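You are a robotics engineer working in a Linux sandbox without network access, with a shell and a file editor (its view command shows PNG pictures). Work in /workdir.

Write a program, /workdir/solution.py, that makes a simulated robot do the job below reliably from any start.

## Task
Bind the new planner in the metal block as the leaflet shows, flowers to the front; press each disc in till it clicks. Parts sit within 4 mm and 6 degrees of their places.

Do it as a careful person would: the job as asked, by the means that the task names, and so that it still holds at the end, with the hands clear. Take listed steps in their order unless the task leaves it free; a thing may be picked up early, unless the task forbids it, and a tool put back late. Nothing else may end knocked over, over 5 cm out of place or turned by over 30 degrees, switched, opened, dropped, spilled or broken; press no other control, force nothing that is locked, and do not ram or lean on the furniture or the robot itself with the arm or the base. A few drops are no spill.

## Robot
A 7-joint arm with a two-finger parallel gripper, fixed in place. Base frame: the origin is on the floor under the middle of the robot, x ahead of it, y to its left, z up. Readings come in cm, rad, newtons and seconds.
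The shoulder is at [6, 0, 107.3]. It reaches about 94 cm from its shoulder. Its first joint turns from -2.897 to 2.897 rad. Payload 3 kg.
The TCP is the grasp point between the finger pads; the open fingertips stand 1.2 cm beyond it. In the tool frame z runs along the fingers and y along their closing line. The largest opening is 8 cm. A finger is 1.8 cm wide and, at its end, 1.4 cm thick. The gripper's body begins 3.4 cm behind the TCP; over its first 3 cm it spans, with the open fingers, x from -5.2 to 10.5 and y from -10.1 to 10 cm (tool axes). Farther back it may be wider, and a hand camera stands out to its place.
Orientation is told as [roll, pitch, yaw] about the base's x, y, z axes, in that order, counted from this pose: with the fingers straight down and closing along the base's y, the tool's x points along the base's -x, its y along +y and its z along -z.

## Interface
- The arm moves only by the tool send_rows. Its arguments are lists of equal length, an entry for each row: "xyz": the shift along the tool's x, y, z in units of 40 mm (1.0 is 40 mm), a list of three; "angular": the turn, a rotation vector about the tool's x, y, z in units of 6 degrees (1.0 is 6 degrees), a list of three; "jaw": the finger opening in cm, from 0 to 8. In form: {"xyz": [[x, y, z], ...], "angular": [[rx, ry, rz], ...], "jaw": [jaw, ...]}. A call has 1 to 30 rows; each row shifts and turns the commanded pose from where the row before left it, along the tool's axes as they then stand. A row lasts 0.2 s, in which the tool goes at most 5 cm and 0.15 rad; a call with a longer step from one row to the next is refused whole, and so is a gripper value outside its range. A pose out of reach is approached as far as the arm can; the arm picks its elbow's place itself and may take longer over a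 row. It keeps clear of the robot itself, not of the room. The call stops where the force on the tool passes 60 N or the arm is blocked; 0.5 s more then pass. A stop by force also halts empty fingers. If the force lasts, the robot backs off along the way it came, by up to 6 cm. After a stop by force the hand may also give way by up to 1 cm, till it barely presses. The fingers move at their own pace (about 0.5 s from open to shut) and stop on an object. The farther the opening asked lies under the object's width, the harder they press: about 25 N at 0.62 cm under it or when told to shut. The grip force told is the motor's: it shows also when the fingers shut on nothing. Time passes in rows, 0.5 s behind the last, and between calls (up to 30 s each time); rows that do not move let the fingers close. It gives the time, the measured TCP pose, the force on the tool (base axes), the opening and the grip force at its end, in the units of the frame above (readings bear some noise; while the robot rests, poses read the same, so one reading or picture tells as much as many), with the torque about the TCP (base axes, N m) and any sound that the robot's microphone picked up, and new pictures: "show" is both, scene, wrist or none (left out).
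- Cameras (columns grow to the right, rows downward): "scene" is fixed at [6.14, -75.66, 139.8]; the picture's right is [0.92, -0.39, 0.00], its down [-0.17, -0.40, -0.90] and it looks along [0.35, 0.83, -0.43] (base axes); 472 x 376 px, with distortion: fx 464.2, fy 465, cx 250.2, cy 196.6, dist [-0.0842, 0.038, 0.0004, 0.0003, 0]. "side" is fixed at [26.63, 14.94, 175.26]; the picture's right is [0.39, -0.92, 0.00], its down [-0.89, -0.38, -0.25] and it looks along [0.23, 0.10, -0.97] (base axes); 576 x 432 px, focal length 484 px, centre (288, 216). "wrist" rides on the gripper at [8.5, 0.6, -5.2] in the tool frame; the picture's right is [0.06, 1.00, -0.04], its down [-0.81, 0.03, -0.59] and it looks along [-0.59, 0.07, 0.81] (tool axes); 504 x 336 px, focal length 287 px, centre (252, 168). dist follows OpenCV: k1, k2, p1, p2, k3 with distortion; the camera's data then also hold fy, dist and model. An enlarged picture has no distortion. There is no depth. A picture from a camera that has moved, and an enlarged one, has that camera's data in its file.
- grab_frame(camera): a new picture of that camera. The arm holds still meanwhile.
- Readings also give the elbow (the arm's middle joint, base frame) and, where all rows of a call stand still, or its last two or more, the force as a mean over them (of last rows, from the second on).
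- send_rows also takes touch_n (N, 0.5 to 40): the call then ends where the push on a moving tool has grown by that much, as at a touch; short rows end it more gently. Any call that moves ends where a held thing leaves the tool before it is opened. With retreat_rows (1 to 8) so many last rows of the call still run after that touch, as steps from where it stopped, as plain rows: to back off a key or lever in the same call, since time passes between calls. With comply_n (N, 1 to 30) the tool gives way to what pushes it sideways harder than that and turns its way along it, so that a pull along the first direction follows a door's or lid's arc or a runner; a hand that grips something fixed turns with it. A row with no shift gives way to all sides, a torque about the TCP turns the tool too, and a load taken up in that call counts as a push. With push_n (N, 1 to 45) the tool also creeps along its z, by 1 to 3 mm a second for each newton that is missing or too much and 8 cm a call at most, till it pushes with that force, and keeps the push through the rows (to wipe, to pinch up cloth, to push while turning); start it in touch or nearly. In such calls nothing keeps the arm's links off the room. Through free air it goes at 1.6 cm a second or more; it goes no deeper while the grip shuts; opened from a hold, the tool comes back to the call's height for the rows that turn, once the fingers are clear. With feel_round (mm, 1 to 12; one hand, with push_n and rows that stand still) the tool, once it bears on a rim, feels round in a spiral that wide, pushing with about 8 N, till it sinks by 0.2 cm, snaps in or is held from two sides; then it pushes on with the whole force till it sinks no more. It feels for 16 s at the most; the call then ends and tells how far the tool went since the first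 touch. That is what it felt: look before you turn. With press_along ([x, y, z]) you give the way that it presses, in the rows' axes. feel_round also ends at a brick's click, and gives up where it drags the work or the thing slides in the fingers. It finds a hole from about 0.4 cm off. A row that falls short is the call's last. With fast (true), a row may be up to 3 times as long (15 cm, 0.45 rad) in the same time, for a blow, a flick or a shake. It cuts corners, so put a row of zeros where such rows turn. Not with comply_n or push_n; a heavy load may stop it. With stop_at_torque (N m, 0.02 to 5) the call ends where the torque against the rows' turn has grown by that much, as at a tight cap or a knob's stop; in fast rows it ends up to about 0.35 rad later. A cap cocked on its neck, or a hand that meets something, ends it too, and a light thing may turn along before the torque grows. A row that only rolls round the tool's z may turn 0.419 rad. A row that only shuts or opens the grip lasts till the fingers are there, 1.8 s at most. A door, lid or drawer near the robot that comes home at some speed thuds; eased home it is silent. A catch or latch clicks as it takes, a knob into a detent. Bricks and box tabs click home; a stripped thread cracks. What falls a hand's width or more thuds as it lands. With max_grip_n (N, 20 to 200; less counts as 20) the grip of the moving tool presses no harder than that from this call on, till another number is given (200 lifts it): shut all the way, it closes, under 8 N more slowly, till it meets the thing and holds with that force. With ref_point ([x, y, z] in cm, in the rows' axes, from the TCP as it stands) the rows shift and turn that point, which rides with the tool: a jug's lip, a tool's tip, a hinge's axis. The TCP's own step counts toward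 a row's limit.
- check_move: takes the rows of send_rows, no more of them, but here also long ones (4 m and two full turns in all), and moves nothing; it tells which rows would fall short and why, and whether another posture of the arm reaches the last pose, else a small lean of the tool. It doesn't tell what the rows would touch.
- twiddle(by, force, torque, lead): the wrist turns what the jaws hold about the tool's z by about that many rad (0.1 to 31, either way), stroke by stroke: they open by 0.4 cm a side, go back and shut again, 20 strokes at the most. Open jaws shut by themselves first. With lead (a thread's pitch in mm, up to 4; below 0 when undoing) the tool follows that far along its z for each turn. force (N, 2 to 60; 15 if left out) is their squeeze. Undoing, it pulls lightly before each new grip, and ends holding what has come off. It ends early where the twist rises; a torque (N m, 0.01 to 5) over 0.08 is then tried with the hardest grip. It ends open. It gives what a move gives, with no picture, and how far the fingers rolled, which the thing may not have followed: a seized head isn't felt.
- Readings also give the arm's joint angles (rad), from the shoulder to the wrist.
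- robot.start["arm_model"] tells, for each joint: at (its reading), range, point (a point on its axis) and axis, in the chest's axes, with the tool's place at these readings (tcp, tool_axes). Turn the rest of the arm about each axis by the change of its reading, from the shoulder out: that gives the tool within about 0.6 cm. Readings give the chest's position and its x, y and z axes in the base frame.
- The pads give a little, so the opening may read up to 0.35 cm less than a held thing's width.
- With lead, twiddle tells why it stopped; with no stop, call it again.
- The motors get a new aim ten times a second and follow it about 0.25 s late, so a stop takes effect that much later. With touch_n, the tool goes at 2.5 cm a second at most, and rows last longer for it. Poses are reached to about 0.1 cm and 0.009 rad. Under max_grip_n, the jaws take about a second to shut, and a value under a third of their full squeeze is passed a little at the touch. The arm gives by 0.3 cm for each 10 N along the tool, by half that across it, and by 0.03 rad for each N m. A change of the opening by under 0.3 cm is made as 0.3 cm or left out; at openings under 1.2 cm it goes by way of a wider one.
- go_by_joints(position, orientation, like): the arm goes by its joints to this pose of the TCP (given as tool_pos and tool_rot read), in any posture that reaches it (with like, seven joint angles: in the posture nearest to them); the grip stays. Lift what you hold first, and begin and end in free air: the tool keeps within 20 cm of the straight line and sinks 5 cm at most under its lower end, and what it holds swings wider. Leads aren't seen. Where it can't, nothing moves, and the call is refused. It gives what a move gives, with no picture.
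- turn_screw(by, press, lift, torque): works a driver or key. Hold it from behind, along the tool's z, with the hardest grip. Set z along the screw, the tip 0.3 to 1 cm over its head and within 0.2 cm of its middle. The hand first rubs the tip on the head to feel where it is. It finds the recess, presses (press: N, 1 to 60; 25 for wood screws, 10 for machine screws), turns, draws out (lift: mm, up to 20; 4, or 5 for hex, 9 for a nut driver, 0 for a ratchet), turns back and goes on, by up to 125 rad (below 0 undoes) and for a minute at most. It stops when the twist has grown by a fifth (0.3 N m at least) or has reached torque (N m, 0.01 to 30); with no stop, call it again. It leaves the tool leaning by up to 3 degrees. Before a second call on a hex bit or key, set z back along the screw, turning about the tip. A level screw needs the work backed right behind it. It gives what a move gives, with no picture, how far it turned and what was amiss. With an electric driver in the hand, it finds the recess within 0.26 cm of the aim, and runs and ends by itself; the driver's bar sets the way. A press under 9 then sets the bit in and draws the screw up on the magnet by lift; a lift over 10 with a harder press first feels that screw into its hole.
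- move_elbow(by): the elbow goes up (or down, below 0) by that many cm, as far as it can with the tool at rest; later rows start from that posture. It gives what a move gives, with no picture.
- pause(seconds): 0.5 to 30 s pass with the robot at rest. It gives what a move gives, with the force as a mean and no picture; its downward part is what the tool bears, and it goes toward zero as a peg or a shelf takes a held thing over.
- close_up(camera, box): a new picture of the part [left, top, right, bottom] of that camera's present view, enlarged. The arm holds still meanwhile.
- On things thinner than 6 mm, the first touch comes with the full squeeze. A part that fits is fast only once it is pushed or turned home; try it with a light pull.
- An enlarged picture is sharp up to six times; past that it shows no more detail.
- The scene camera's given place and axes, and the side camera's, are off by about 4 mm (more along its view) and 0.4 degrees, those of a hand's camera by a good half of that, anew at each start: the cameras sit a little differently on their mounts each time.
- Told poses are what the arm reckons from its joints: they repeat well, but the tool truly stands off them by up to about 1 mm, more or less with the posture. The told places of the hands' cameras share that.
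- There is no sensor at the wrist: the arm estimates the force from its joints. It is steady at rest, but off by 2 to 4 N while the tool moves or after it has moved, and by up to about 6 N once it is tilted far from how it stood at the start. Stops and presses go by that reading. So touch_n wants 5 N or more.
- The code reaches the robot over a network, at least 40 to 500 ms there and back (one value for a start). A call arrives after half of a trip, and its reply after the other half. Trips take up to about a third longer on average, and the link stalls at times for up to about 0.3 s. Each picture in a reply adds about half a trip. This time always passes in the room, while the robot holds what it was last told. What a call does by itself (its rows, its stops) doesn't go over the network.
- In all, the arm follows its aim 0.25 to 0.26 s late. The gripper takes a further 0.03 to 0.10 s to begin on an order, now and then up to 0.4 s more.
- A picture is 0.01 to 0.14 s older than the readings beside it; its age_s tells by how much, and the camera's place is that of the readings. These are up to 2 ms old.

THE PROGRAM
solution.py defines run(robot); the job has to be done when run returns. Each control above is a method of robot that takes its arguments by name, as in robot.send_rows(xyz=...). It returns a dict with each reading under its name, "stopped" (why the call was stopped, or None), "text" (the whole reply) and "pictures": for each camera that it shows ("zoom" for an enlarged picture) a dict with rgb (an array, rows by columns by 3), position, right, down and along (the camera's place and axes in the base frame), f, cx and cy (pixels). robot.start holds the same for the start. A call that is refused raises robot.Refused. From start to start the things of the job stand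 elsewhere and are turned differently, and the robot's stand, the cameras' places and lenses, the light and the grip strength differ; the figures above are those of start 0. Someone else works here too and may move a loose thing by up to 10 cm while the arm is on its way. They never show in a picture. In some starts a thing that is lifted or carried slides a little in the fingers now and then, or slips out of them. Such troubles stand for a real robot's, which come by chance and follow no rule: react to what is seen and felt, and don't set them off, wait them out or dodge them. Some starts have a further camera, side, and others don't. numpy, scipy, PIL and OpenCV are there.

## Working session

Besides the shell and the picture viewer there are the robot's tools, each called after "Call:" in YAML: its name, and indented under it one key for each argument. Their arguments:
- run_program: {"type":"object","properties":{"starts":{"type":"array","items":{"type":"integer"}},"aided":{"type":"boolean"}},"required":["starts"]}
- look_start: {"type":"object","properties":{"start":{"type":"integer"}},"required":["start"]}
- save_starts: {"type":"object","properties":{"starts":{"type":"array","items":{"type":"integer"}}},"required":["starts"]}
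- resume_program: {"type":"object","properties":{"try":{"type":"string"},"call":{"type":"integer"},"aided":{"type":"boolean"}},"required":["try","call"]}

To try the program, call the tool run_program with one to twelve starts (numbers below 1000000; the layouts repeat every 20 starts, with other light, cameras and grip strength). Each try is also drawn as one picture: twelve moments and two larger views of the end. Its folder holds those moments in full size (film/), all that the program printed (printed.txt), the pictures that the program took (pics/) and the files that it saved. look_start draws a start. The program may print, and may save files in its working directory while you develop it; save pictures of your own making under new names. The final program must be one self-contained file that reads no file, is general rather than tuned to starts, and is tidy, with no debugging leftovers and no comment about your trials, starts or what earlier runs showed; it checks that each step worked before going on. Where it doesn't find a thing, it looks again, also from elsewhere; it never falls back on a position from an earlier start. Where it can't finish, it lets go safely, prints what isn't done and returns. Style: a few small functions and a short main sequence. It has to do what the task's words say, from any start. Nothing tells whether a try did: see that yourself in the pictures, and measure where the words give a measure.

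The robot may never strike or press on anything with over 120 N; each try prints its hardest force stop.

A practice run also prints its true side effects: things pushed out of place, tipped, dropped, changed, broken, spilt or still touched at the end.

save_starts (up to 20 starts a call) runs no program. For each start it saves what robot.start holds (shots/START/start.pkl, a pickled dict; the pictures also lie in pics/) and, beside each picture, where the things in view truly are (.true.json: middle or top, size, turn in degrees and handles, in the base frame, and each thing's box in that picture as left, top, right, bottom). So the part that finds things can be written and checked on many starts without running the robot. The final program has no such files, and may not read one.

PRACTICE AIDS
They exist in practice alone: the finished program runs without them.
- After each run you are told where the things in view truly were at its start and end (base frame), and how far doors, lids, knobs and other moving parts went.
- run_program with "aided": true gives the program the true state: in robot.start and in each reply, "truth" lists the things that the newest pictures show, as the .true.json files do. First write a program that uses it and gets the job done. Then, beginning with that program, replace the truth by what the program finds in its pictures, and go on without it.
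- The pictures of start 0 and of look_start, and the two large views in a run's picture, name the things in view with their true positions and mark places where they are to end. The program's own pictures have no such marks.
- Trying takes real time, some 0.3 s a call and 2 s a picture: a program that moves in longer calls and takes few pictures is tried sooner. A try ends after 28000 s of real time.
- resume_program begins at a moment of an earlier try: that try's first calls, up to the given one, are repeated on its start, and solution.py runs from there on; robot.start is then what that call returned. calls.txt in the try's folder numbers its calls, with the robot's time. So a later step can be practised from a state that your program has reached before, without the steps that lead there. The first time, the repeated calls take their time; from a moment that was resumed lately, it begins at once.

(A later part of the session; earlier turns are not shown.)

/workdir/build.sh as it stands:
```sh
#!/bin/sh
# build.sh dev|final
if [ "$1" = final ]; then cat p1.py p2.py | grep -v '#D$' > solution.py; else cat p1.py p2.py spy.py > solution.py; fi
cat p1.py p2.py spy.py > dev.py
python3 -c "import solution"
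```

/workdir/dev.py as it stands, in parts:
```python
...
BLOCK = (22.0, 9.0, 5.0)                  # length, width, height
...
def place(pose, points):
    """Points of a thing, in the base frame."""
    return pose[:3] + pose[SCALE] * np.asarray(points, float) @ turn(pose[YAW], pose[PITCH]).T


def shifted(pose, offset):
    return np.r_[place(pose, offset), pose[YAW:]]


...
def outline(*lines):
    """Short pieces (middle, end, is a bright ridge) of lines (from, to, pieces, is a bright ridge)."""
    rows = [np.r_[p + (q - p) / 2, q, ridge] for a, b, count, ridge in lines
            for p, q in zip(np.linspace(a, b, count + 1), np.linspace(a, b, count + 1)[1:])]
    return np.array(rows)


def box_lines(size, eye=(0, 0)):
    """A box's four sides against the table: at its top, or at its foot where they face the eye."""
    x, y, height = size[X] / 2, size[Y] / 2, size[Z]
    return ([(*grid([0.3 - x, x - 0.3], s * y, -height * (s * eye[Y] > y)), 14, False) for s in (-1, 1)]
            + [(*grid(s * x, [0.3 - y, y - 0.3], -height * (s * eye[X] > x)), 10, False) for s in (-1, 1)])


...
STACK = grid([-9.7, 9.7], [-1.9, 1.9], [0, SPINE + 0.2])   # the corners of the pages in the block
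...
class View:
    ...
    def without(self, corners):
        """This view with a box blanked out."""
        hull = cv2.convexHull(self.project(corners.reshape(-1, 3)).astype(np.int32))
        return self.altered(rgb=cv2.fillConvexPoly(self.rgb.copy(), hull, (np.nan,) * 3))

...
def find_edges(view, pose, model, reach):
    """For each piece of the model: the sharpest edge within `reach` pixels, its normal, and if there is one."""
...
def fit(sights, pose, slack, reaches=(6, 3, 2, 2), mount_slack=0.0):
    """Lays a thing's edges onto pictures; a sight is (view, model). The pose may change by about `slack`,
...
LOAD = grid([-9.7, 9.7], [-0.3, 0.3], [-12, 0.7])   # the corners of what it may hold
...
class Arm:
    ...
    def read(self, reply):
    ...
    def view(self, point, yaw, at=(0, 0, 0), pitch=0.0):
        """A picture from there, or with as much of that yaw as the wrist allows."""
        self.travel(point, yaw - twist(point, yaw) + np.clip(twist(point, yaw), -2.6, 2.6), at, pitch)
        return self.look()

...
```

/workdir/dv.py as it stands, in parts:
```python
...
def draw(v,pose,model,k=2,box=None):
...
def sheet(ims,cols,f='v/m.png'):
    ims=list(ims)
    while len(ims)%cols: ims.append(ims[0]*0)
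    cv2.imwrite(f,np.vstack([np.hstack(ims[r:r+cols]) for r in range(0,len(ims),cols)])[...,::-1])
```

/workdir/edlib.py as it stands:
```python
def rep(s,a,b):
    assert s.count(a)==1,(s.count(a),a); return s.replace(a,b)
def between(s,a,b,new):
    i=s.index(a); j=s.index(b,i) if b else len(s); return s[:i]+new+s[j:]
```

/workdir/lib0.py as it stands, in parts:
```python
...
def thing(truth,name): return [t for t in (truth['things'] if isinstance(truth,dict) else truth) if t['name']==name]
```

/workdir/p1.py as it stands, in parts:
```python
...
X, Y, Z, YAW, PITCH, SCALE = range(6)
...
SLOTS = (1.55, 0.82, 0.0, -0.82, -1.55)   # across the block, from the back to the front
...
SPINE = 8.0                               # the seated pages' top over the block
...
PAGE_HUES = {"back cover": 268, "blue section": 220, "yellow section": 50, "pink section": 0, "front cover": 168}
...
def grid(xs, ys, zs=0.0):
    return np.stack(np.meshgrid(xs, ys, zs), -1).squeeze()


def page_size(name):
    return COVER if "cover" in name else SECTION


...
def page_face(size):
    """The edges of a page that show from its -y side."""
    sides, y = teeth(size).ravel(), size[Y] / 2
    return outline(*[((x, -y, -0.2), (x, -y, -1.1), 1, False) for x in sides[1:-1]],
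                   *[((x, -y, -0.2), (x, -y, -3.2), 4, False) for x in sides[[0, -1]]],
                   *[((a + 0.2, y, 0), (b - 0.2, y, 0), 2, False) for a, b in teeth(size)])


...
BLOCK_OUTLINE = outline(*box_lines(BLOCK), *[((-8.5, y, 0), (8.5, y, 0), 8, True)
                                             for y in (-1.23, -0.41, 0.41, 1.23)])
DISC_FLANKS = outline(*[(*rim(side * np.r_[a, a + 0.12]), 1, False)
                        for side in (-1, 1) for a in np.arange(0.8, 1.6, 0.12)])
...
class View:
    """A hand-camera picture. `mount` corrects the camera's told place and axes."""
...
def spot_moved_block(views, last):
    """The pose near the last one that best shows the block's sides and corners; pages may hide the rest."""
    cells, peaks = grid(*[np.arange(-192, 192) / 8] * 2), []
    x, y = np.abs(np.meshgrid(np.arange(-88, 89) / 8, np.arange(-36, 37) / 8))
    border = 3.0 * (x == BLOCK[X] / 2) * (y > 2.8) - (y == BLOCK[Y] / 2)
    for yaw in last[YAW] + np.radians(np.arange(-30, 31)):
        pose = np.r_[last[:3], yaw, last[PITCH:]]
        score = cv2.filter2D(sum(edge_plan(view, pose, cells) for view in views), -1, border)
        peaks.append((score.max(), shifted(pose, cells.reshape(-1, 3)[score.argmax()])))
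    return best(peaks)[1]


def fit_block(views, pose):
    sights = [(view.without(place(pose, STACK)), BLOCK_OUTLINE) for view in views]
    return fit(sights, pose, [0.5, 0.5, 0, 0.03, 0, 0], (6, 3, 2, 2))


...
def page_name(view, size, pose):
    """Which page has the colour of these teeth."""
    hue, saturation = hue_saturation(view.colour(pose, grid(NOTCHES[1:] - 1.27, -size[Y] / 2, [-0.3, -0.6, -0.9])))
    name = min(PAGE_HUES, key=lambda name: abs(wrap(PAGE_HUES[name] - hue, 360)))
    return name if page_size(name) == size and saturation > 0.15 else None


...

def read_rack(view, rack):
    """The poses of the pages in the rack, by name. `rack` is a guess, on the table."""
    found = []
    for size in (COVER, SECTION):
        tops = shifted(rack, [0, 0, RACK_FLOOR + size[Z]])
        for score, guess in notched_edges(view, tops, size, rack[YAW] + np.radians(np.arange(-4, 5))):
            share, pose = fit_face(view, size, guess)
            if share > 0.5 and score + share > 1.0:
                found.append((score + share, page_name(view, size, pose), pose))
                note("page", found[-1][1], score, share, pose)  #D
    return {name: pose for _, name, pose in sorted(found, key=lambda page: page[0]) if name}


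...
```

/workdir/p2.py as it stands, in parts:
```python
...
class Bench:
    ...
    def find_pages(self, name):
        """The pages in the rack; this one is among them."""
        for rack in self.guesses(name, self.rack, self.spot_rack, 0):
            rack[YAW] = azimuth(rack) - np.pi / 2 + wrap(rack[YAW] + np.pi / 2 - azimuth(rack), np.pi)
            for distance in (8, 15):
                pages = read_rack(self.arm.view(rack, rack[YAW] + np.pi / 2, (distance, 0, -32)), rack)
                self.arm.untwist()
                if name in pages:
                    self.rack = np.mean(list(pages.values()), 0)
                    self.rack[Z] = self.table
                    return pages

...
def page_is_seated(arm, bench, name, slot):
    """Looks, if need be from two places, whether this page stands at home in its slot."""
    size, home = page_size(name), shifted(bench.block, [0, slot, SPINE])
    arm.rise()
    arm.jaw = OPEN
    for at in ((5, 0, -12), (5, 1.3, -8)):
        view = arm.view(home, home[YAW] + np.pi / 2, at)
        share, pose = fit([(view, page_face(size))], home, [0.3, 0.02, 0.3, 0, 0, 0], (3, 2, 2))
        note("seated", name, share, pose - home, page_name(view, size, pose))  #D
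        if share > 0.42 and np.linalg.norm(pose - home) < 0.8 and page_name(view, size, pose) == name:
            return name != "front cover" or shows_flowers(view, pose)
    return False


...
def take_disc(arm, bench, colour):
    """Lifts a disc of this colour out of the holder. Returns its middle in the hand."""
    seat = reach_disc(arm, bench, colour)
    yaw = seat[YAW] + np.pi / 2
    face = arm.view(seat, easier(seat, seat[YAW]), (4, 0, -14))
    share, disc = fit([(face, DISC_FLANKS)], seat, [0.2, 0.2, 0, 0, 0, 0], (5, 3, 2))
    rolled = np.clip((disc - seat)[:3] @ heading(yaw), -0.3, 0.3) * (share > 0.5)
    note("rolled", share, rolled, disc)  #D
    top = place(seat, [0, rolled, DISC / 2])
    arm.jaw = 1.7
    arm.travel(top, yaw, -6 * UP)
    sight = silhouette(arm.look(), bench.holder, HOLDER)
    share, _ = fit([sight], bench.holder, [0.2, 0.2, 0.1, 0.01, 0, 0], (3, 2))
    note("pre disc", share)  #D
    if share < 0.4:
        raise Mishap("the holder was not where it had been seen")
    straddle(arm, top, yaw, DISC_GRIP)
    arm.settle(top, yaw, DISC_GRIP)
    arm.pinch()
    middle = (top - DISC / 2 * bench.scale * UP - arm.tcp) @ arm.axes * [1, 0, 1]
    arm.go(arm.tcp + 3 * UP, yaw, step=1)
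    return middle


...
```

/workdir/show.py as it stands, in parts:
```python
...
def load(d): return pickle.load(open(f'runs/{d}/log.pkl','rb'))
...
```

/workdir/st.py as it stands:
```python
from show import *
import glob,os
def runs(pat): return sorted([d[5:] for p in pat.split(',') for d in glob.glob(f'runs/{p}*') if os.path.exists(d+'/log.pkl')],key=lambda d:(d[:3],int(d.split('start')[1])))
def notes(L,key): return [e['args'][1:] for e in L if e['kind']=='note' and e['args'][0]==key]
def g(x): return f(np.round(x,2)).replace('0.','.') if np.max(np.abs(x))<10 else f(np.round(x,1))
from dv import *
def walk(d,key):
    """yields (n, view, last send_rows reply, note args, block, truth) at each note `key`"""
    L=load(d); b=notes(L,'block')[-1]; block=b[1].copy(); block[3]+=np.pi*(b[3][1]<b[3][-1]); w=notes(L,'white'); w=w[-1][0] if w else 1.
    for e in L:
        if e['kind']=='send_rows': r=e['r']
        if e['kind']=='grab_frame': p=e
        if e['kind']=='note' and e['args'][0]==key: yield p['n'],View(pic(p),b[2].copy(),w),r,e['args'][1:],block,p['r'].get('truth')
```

```bash
cd /workdir && cat > t35.py <<'E'
# block checks offline with the load mask: shares at the true place, and with the block falsely moved
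from t12 import *
from dev import LOAD
from multiprocessing import Pool
SIDES=outline(*box_lines(BLOCK)[:2])
ENDS=outline(*[((x,s*2.6,0),(x,s*4.3,0),3,False) for x in(-11,11) for s in(-1,1)])
def fb(views,pose): return fit([(v.without(place(pose,STACK)),m) for v in views for m in(SIDES,ENDS)],pose,[.5,.5,0,.03,0,0],(6,3,2,2))
def job(d):
    out=[]
    try: W=list(walk(d,'check block'))
    except Exception: return []
    for i,(n,v0,r,a,block,T) in enumerate(W):
        R=Rot.from_euler('xyz',r['tool_rot']).as_matrix(); v=v0.without(r['tool_pos']+LOAD@R.T)
        sh,p=fb([v],block); mv=np.abs(place(p,STACK)-place(block,STACK)).max()
        ins=[find_edges(v.without(place(block,STACK)),block,m,2)[3].sum() for m in(SIDES,ENDS)]
        fake=[];old=[]
        for o in ([3,0,0],[-3,0,0]):
            q=shifted(block,o)
            for F,vv,l in((fb,v,fake),(fit_block,v0,old)):
                s2,p2=F([vv],q); l.append(s2*(np.abs(place(p2,STACK)-place(q,STACK)).max()<.3))
        out.append((d,n,a[0],sh,mv,*ins,max(fake),max(old)))
    return out
if __name__=='__main__':
    with Pool(2) as p: R=sum(p.map(job,runs(sys.argv[1])),[])
    A=np.array([r[2:] for r in R]); print(len(A),'old new moved sides ends fake oldfake'); print(np.percentile(A,[0,1,10,50,90,99,100],axis=0))
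    print([(r[0],r[1],g(r[3]),g(r[4]),r[6]) for r in R if r[3]<.76 or r[4]>.28][:12]); print('refinds',np.mean(A[:,1]<=.75),'fake passes',np.mean(A[:,-2:]>.75,0))
E
python3 t35.py 025,028,036,044,046 | sed 's/np.int64//g'
```

```text
587 old new moved sides ends fake oldfake
[[ 0.625  0.667  0.009  8.     3.     0.     0.   ]
 [ 0.852  0.75   0.012  8.     3.     0.     0.   ]
 [ 0.927  1.     0.025  9.     4.     0.     0.667]
 [ 1.     1.     0.055 10.     6.     0.333  0.8  ]
 [ 1.     1.     0.115 28.     9.     0.667  0.923]
 [ 1.     1.     0.178 28.    10.     0.833  0.964]
 [ 1.     1.     0.303 28.    11.     0.929  1.   ]]
[('025_start216', 86, '.75', '.07', (4)), ('025_start216', 118, '.75', '.13', (4)), ('028_start222', 356, '.67', '.03', (6)), ('036_start252', 52, '.75', '.09', (4)), ('036_start252', 109, '.75', '.09', (4)), ('036_start252', 143, '.75', '.07', (4)), ('036_start257', 217, '1.', '.3', (4)), ('044_start280', 181, '.67', '.06', (9)), ('044_start293', 270, '.73', '.03', (6))]
refinds 0.013628620102214651 fake passes [0.026 0.654]
```

```bash
cd /workdir && python3 - <<'E'
from edlib import *
s=open('p1.py').read()
s=rep(s,'''DISC_FLANKS =''','''BLOCK_SIDES = outline(*box_lines(BLOCK)[:2])
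BLOCK_ENDS = outline(*[(*grid(x * BLOCK[X] / 2, [2.6 * y, 4.3 * y]), 3, False) for x in (-1, 1) for y in (-1, 1)])
DISC_FLANKS =''')
s=rep(s,'''    sights = [(view.without(place(pose, STACK)), BLOCK_OUTLINE) for view in views]
''','''    sights = list(product([view.without(place(pose, STACK)) for view in views], (BLOCK_SIDES, BLOCK_ENDS)))
''')
open('p1.py','w').write(s)
E
./build.sh dev; cat > t36.py <<'E'
# re-find offline on logged pairs of steep views, from a falsely moved last pose
from t12 import *
from dev import LOAD
rng=np.random.default_rng(0)
for d in runs(sys.argv[1]):
    L=load(d); b=notes(L,'block')[-1]; w=notes(L,'white')[-1][0]; V=[]; o=''; block=b[1].copy()
    for e in L:
        if e['kind']=='send_rows': r=e['r']
        if e['kind']=='grab_frame': V.append((e,r))
        if e['kind']=='note' and e['args'][0]=='refind':
            vs=[View(pic(p),b[2].copy(),w).without(r['tool_pos']+LOAD@Rot.from_euler('xyz',r['tool_rot']).as_matrix().T) for p,r in V[-2:]]
            last=block+np.r_[rng.uniform(-7,7,2),0,rng.uniform(-.2,.2),0,0]
            sh,p=fit_block(vs,spot_moved_block(vs,last)); o+=f" {g(sh)}/{g(np.abs(place(p,STACK)-place(block,STACK)).max())}"
    if o: print(d,o)
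E
python3 t36.py 035,046
```

```text
035_start231  1./.04 1./.05 1./.31 .88/28.5 1./.29 .83/23.6
035_start232  1./.05 1./.05 1./.09 1./.03 1./.01 1./.1 1./.03
035_start236  1./.05 .75/.11 1./.07 1./.09 1./.08 1./.17 1./.1
035_start243  1./.01 1./.07 1./.1 1./.12 1./.11 .62/23.7 1./.14
035_start250  1./.03 1./.03 1./.07 1./.1 1./.03 1./.1 1./.04
046_start308  1./.02 1./.06 1./.04 1./.08 1./.05 1./.07 1./.03 1./.01 1./.07
```

```bash
cd /workdir && python3 - <<'E'
from edlib import *
s=open('p1.py').read()
s=rep(s,'''    for yaw in last[YAW] + np.radians(np.arange(-30, 31)):
        pose = np.r_[last[:3], yaw, last[PITCH:]]
        score = cv2.filter2D(''','''    near = np.linalg.norm(cells, axis=2) < 13
    for yaw in last[YAW] + np.radians(np.arange(-30, 31)):
        pose = np.r_[last[:3], yaw, last[PITCH:]]
        score = near * cv2.filter2D(''')
open('p1.py','w').write(s)
E
./build.sh dev; python3 t36.py 035,046; cat > t37.py <<'E'
# tails of the logged shares
from t12 import *
S={k:[] for k in('face','top','seated','pre','flowers','label','holder')}
for d in runs(sys.argv[1]):
    L=load(d); n=0; name=''
    for e in L:
        n=e.get('n',n)
        if e['kind']!='note': continue
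        a=e['args']
        if a[0]=='PAGE': name=a[1][:4]
        if a[0]=='edge': S['face'].append((a[1],d,n,name)); S['top'].append((a[2],d,n,name))
        if a[0]=='seated': S['seated'].append((a[2],d,n,name))
        if a[0]=='pre disc': S['pre'].append((a[1],d,n,''))
        if a[0]=='holder': S['holder'].append((a[1],d,n,''))
        if a[0]=='flowers': S['flowers'].append((abs(a[1]-.1),d,n,g(a[1])))
        if a[0]=='block': S['label'].append((abs(a[4][1]-a[4][-1]),d,n,''))
for k,v in S.items(): print(k,len(v),' '.join(f"{g(x[0])}:{x[1].replace('_start','/')}@{x[2]}{x[3]}" for x in sorted(v)[:8]))
E
python3 t37.py 024,025,028,036,039,041,042,043,044,046
```

```text
035_start231  1./.04 1./.05 1./.31 1./.32 1./.29 1./.35
035_start232  1./.05 1./.05 1./.09 1./.03 1./.01 1./.1 1./.03
035_start236  1./.05 .75/.11 1./.07 1./.09 1./.08 1./.17 1./.1
035_start243  1./.01 1./.07 1./.1 1./.12 1./.11 1./.15 1./.14
035_start250  1./.03 1./.03 1./.07 1./.1 1./.03 1./.1 1./.04
046_start308  1./.02 1./.06 1./.04 1./.08 1./.05 1./.07 1./.03 1./.01 1./.07
face 435 .63:024/208@94blue .63:046/308@94blue .66:024/143@145pink .66:025/206@84blue .66:025/207@151pink .66:025/212@72blue .66:025/212@162pink .68:024/143@112yell
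top 435 .29:036/255@164pink .3:046/308@94blue .32:024/136@149pink .32:044/279@150pink .36:039/261@149pink .37:028/221@84blue .37:036/256@145pink .38:024/4@97blue
seated 442 .18:024/143@155pink .18:024/143@208fron .18:044/276@158pink .21:025/203@156pink .21:039/262@159pink .24:025/213@179pink .26:024/4@86blue .26:039/262@163pink
pre 631 .69:044/278@229 .74:041/266@963 .74:041/265@268 .74:042/265@250 .75:024/136@257 .75:028/136@212 .76:025/216@213 .76:036/255@282
flowers 306 .21:024/211@203.31 .21:025/203@194.31 .22:036/251@201.32 .23:044/280@165.33 .23:044/280@165.33 .23:044/280@165.33 .23:044/280@165.33 .24:028/157@219.34
label 86 .31:041/267@31 .34:025/212@31 .34:025/206@32 .36:024/201@32 .36:028/225@31 .36:025/209@32 .36:036/253@32 .37:028/136@32
holder 1079 .23:041/265@986 .29:039/261@508 .38:041/267@503 .52:041/265@956 .6:039/266@773 .6:039/266@809 .62:039/266@600 .62:039/266@632
```

```bash
cd /workdir && cat > t38.py <<'E'
from t12 import *
ims=[]; A={}
for d in runs(sys.argv[1]):
    o=''; prev=None
    try: W=list(walk(d,'seated'))
    except Exception: continue
    for n,v,r,a,block,T in W:
        name=a[0]; home=shifted(block,[0,SLOTS[list(PAGE_HUES).index(name)],SPINE]); t=thing(T,name)
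        there=bool(t) and np.linalg.norm(t[0]['centre'][:2]-home[:2])<.6
        if there: A.setdefault(name,[]).append(a[1])
        if (a[1]<.56 or prev==name) and there or not there and a[1]>.3: o+=f" {n}{name[:4]}{'+' if there else '-'}{g(a[1])}/{g(np.linalg.norm(a[2]))}/{str(a[3])[:4]}"
        if there and a[1]<.4 and len(ims)<4: ims.append(draw(v,home+a[2],page_face(page_size(name)),1))
        prev=name
    if o: print(d,o)
for k,v in A.items(): print(k,np.percentile(v,[0,3,10,50]))
sheet(ims,2)
E
python3 t38.py 024,025,028,036,039,041,042,043,044,046
```

```text
024_start4  119blue+.95/.07/blue 181pink-.39/.14/yell 213pink+.92/.1/pink
024_start136  210fron+.55/.07/fron
024_start143  187pink+.95/.15/pink
024_start214  91blue-.32/.16/None 112blue-.34/.26/None 144blue+.89/.1/blue
025_start203  188pink+.92/.09/pink
025_start212  221fron+.47/.03/fron
025_start213  212pink+.92/.08/pink
036_start224  119yell-.68/.29/blue 123yell-.58/.15/blue 159yell+.89/.26/yell
036_start252  89blue-.32/.11/None 121blue+.87/.07/blue
039_start263  190pink+.95/.15/yell
043_start263  93blue-.34/.03/None
044_start276  154pink-1./1./yell 191pink+.89/.03/pink 227fron+.53/.08/fron
044_start279  71back+.37/.26/back 75back+.47/.21/back
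back cover [0.368 0.609 0.711 0.895]
blue section [0.632 0.711 0.763 0.868]
yellow section [0.842 0.895 0.895 0.947]
pink section [0.684 0.816 0.868 0.947]
front cover [0.474 0.564 0.632 0.921]
```

View /workdir/v/m.png

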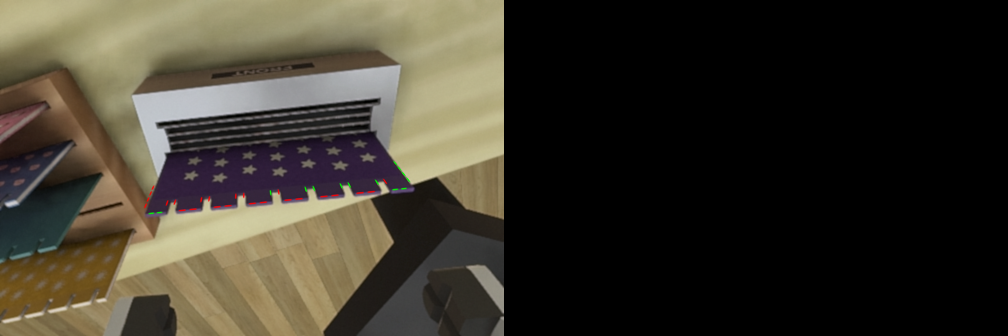

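```bash
cd /workdir && cat > t39.py <<'E'
from t12 import *
A={}; N=[]
for d in runs(sys.argv[1]):
    try: W=list(walk(d,'seated'))
    except Exception: continue
    for n,v,r,a,block,T in W:
        names=list(PAGE_HUES); k=names.index(a[0])
        for kk in (k,k+1)[:5-k]:
            name=names[kk]; home=shifted(block,[0,SLOTS[kk],SPINE]); t=thing(T,name); size=page_size(name)
            there=bool(t) and np.linalg.norm(t[0]['centre'][:2]-home[:2])<.6
            sh,p=fit([(v,page_face(size))],home,[.3,.3,.05,.01,0,0],(3,2,2)); nm=page_name(v,size,p); dist=np.linalg.norm(p-home)
            if there: A.setdefault(name,[]).append((sh,dist,nm==name))
            elif nm==name: N.append((d,n,name,g(sh),g(dist)))
for k,v in A.items(): v=np.array(v); print(k,len(v),np.percentile(v[:,0],[0,3,10,50]),np.percentile(v[:,1],[50,97,100]),v[:,2].mean())
print(len(N),N[:14])
E
python3 t39.py 024,025,028,036,039,041,042,043,044,046
```

```text
back cover 87 [0.5   0.835 0.895 0.921] [0.114 0.291 0.335] 1.0
blue section 85 [0.684 0.737 0.763 0.868] [0.083 0.169 0.278] 1.0
yellow section 85 [0.842 0.882 0.921 0.974] [0.093 0.152 0.185] 1.0
pink section 85 [0.763 0.856 0.895 0.947] [0.092 0.147 0.166] 1.0
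front cover 82 [0.526 0.538 0.632 0.961] [0.107 0.334 0.352] 1.0
0 []
```

```bash
cd /workdir && python3 - <<'E'
from edlib import *
s=open('p2.py').read()
s=rep(s,'home, [0.3, 0.02, 0.3, 0, 0, 0], (3, 2, 2))','home, [0.3, 0.3, 0.05, 0.01, 0, 0], (3, 2, 2))')
open('p2.py','w').write(s)
E
./build.sh dev; cat > t40.py <<'E'
# rack reading offline: missed and wrong pages
from t12 import *
import p1
from multiprocessing import Pool
def job(d):
    out=[]; last=None; log=[]; p1.note=lambda *a: log.append(a)
    try: W=list(walk(d,'page'))
    except Exception: return []
    for n,v,r,a,block,T in W:
        if n==last: continue
        last=n; R=Rot.from_euler('xyz',r['tool_rot']).as_matrix(); s=block[5]; del log[:]
        rack=np.r_[r['tool_pos']+R@[7,0,-32],a[3][3],0,s]; rack[2]=block[2]-5*s
        P=read_rack(v,rack)
        for name in PAGE_HUES:
            t=thing(T,name); inrack=bool(t) and np.linalg.norm(t[0]['centre'][:2]-block[:2])>5 and t[0]['tilt']<8
            err=np.linalg.norm(P[name][:2]-t[0]['centre'][:2]) if name in P and t else None
            sc=max([(x[2]+x[3],x[3]) for x in log if x[1]==name],default=(0,0))
            if inrack or name in P: out.append((d,n,name,inrack,err,*sc))
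    return out
if __name__=='__main__':
    cv2.setNumThreads(1)
    with Pool(2) as p: R=sum(p.map(job,runs(sys.argv[1])),[])
    print(len(R),np.percentile([r[5:] for r in R if r[3]],[0,.5,2,10,50],axis=0).T)
    for r in R:
        if not r[3] or r[4] is None or r[4]>1 or r[6]<.62: print(r[0],r[1],r[2],r[3],r[4] and g(r[4]),g(r[5]),g(r[6]))
E
time python3 t40.py 025,028,036,039,044,046 | head -40
```

```text
995 [[0.    1.144 1.258 1.387 1.58 ]
 [0.    0.642 0.707 0.789 0.921]]
025_start210 73 blue section True 2.67 1.15 .63
028_start130 68 blue section True 2.66 1.22 .66
036_start224 196 front cover True .34 1.24 .58
036_start256 67 blue section True None 0 0
044_start288 142 yellow section False 29.7 1.2 .66
real	5m18.859s
user	9m10.327s
sys	0m3.178s
```

```bash
cd /workdir && python3 - <<'E'
from edlib import *
s=open('p1.py').read()
s=rep(s,'''def read_rack(view, rack):
    """The poses of the pages in the rack, by name.''','''def read_rack(view, rack, names):
    """The poses of these pages in the rack, by name.''')
s=rep(s,'key=lambda page: page[0]) if name}','key=lambda page: page[0]) if name in names}')
open('p1.py','w').write(s)
s=open('p2.py').read()
s=rep(s,'''        """The pages in the rack; this one is among them."""
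''','''        """The pages in the rack: this one, and those that come after it."""
        names = list(PAGE_HUES)[list(PAGE_HUES).index(name):]
''')
s=rep(s,'(distance, 0, -32)), rack)','(distance, 0, -32)), rack, names)')
open('p2.py','w').write(s)
E
./build.sh dev; awk 'length>116{print FILENAME": "FNR}' p1.py p2.py
```

```text
(no output)
```

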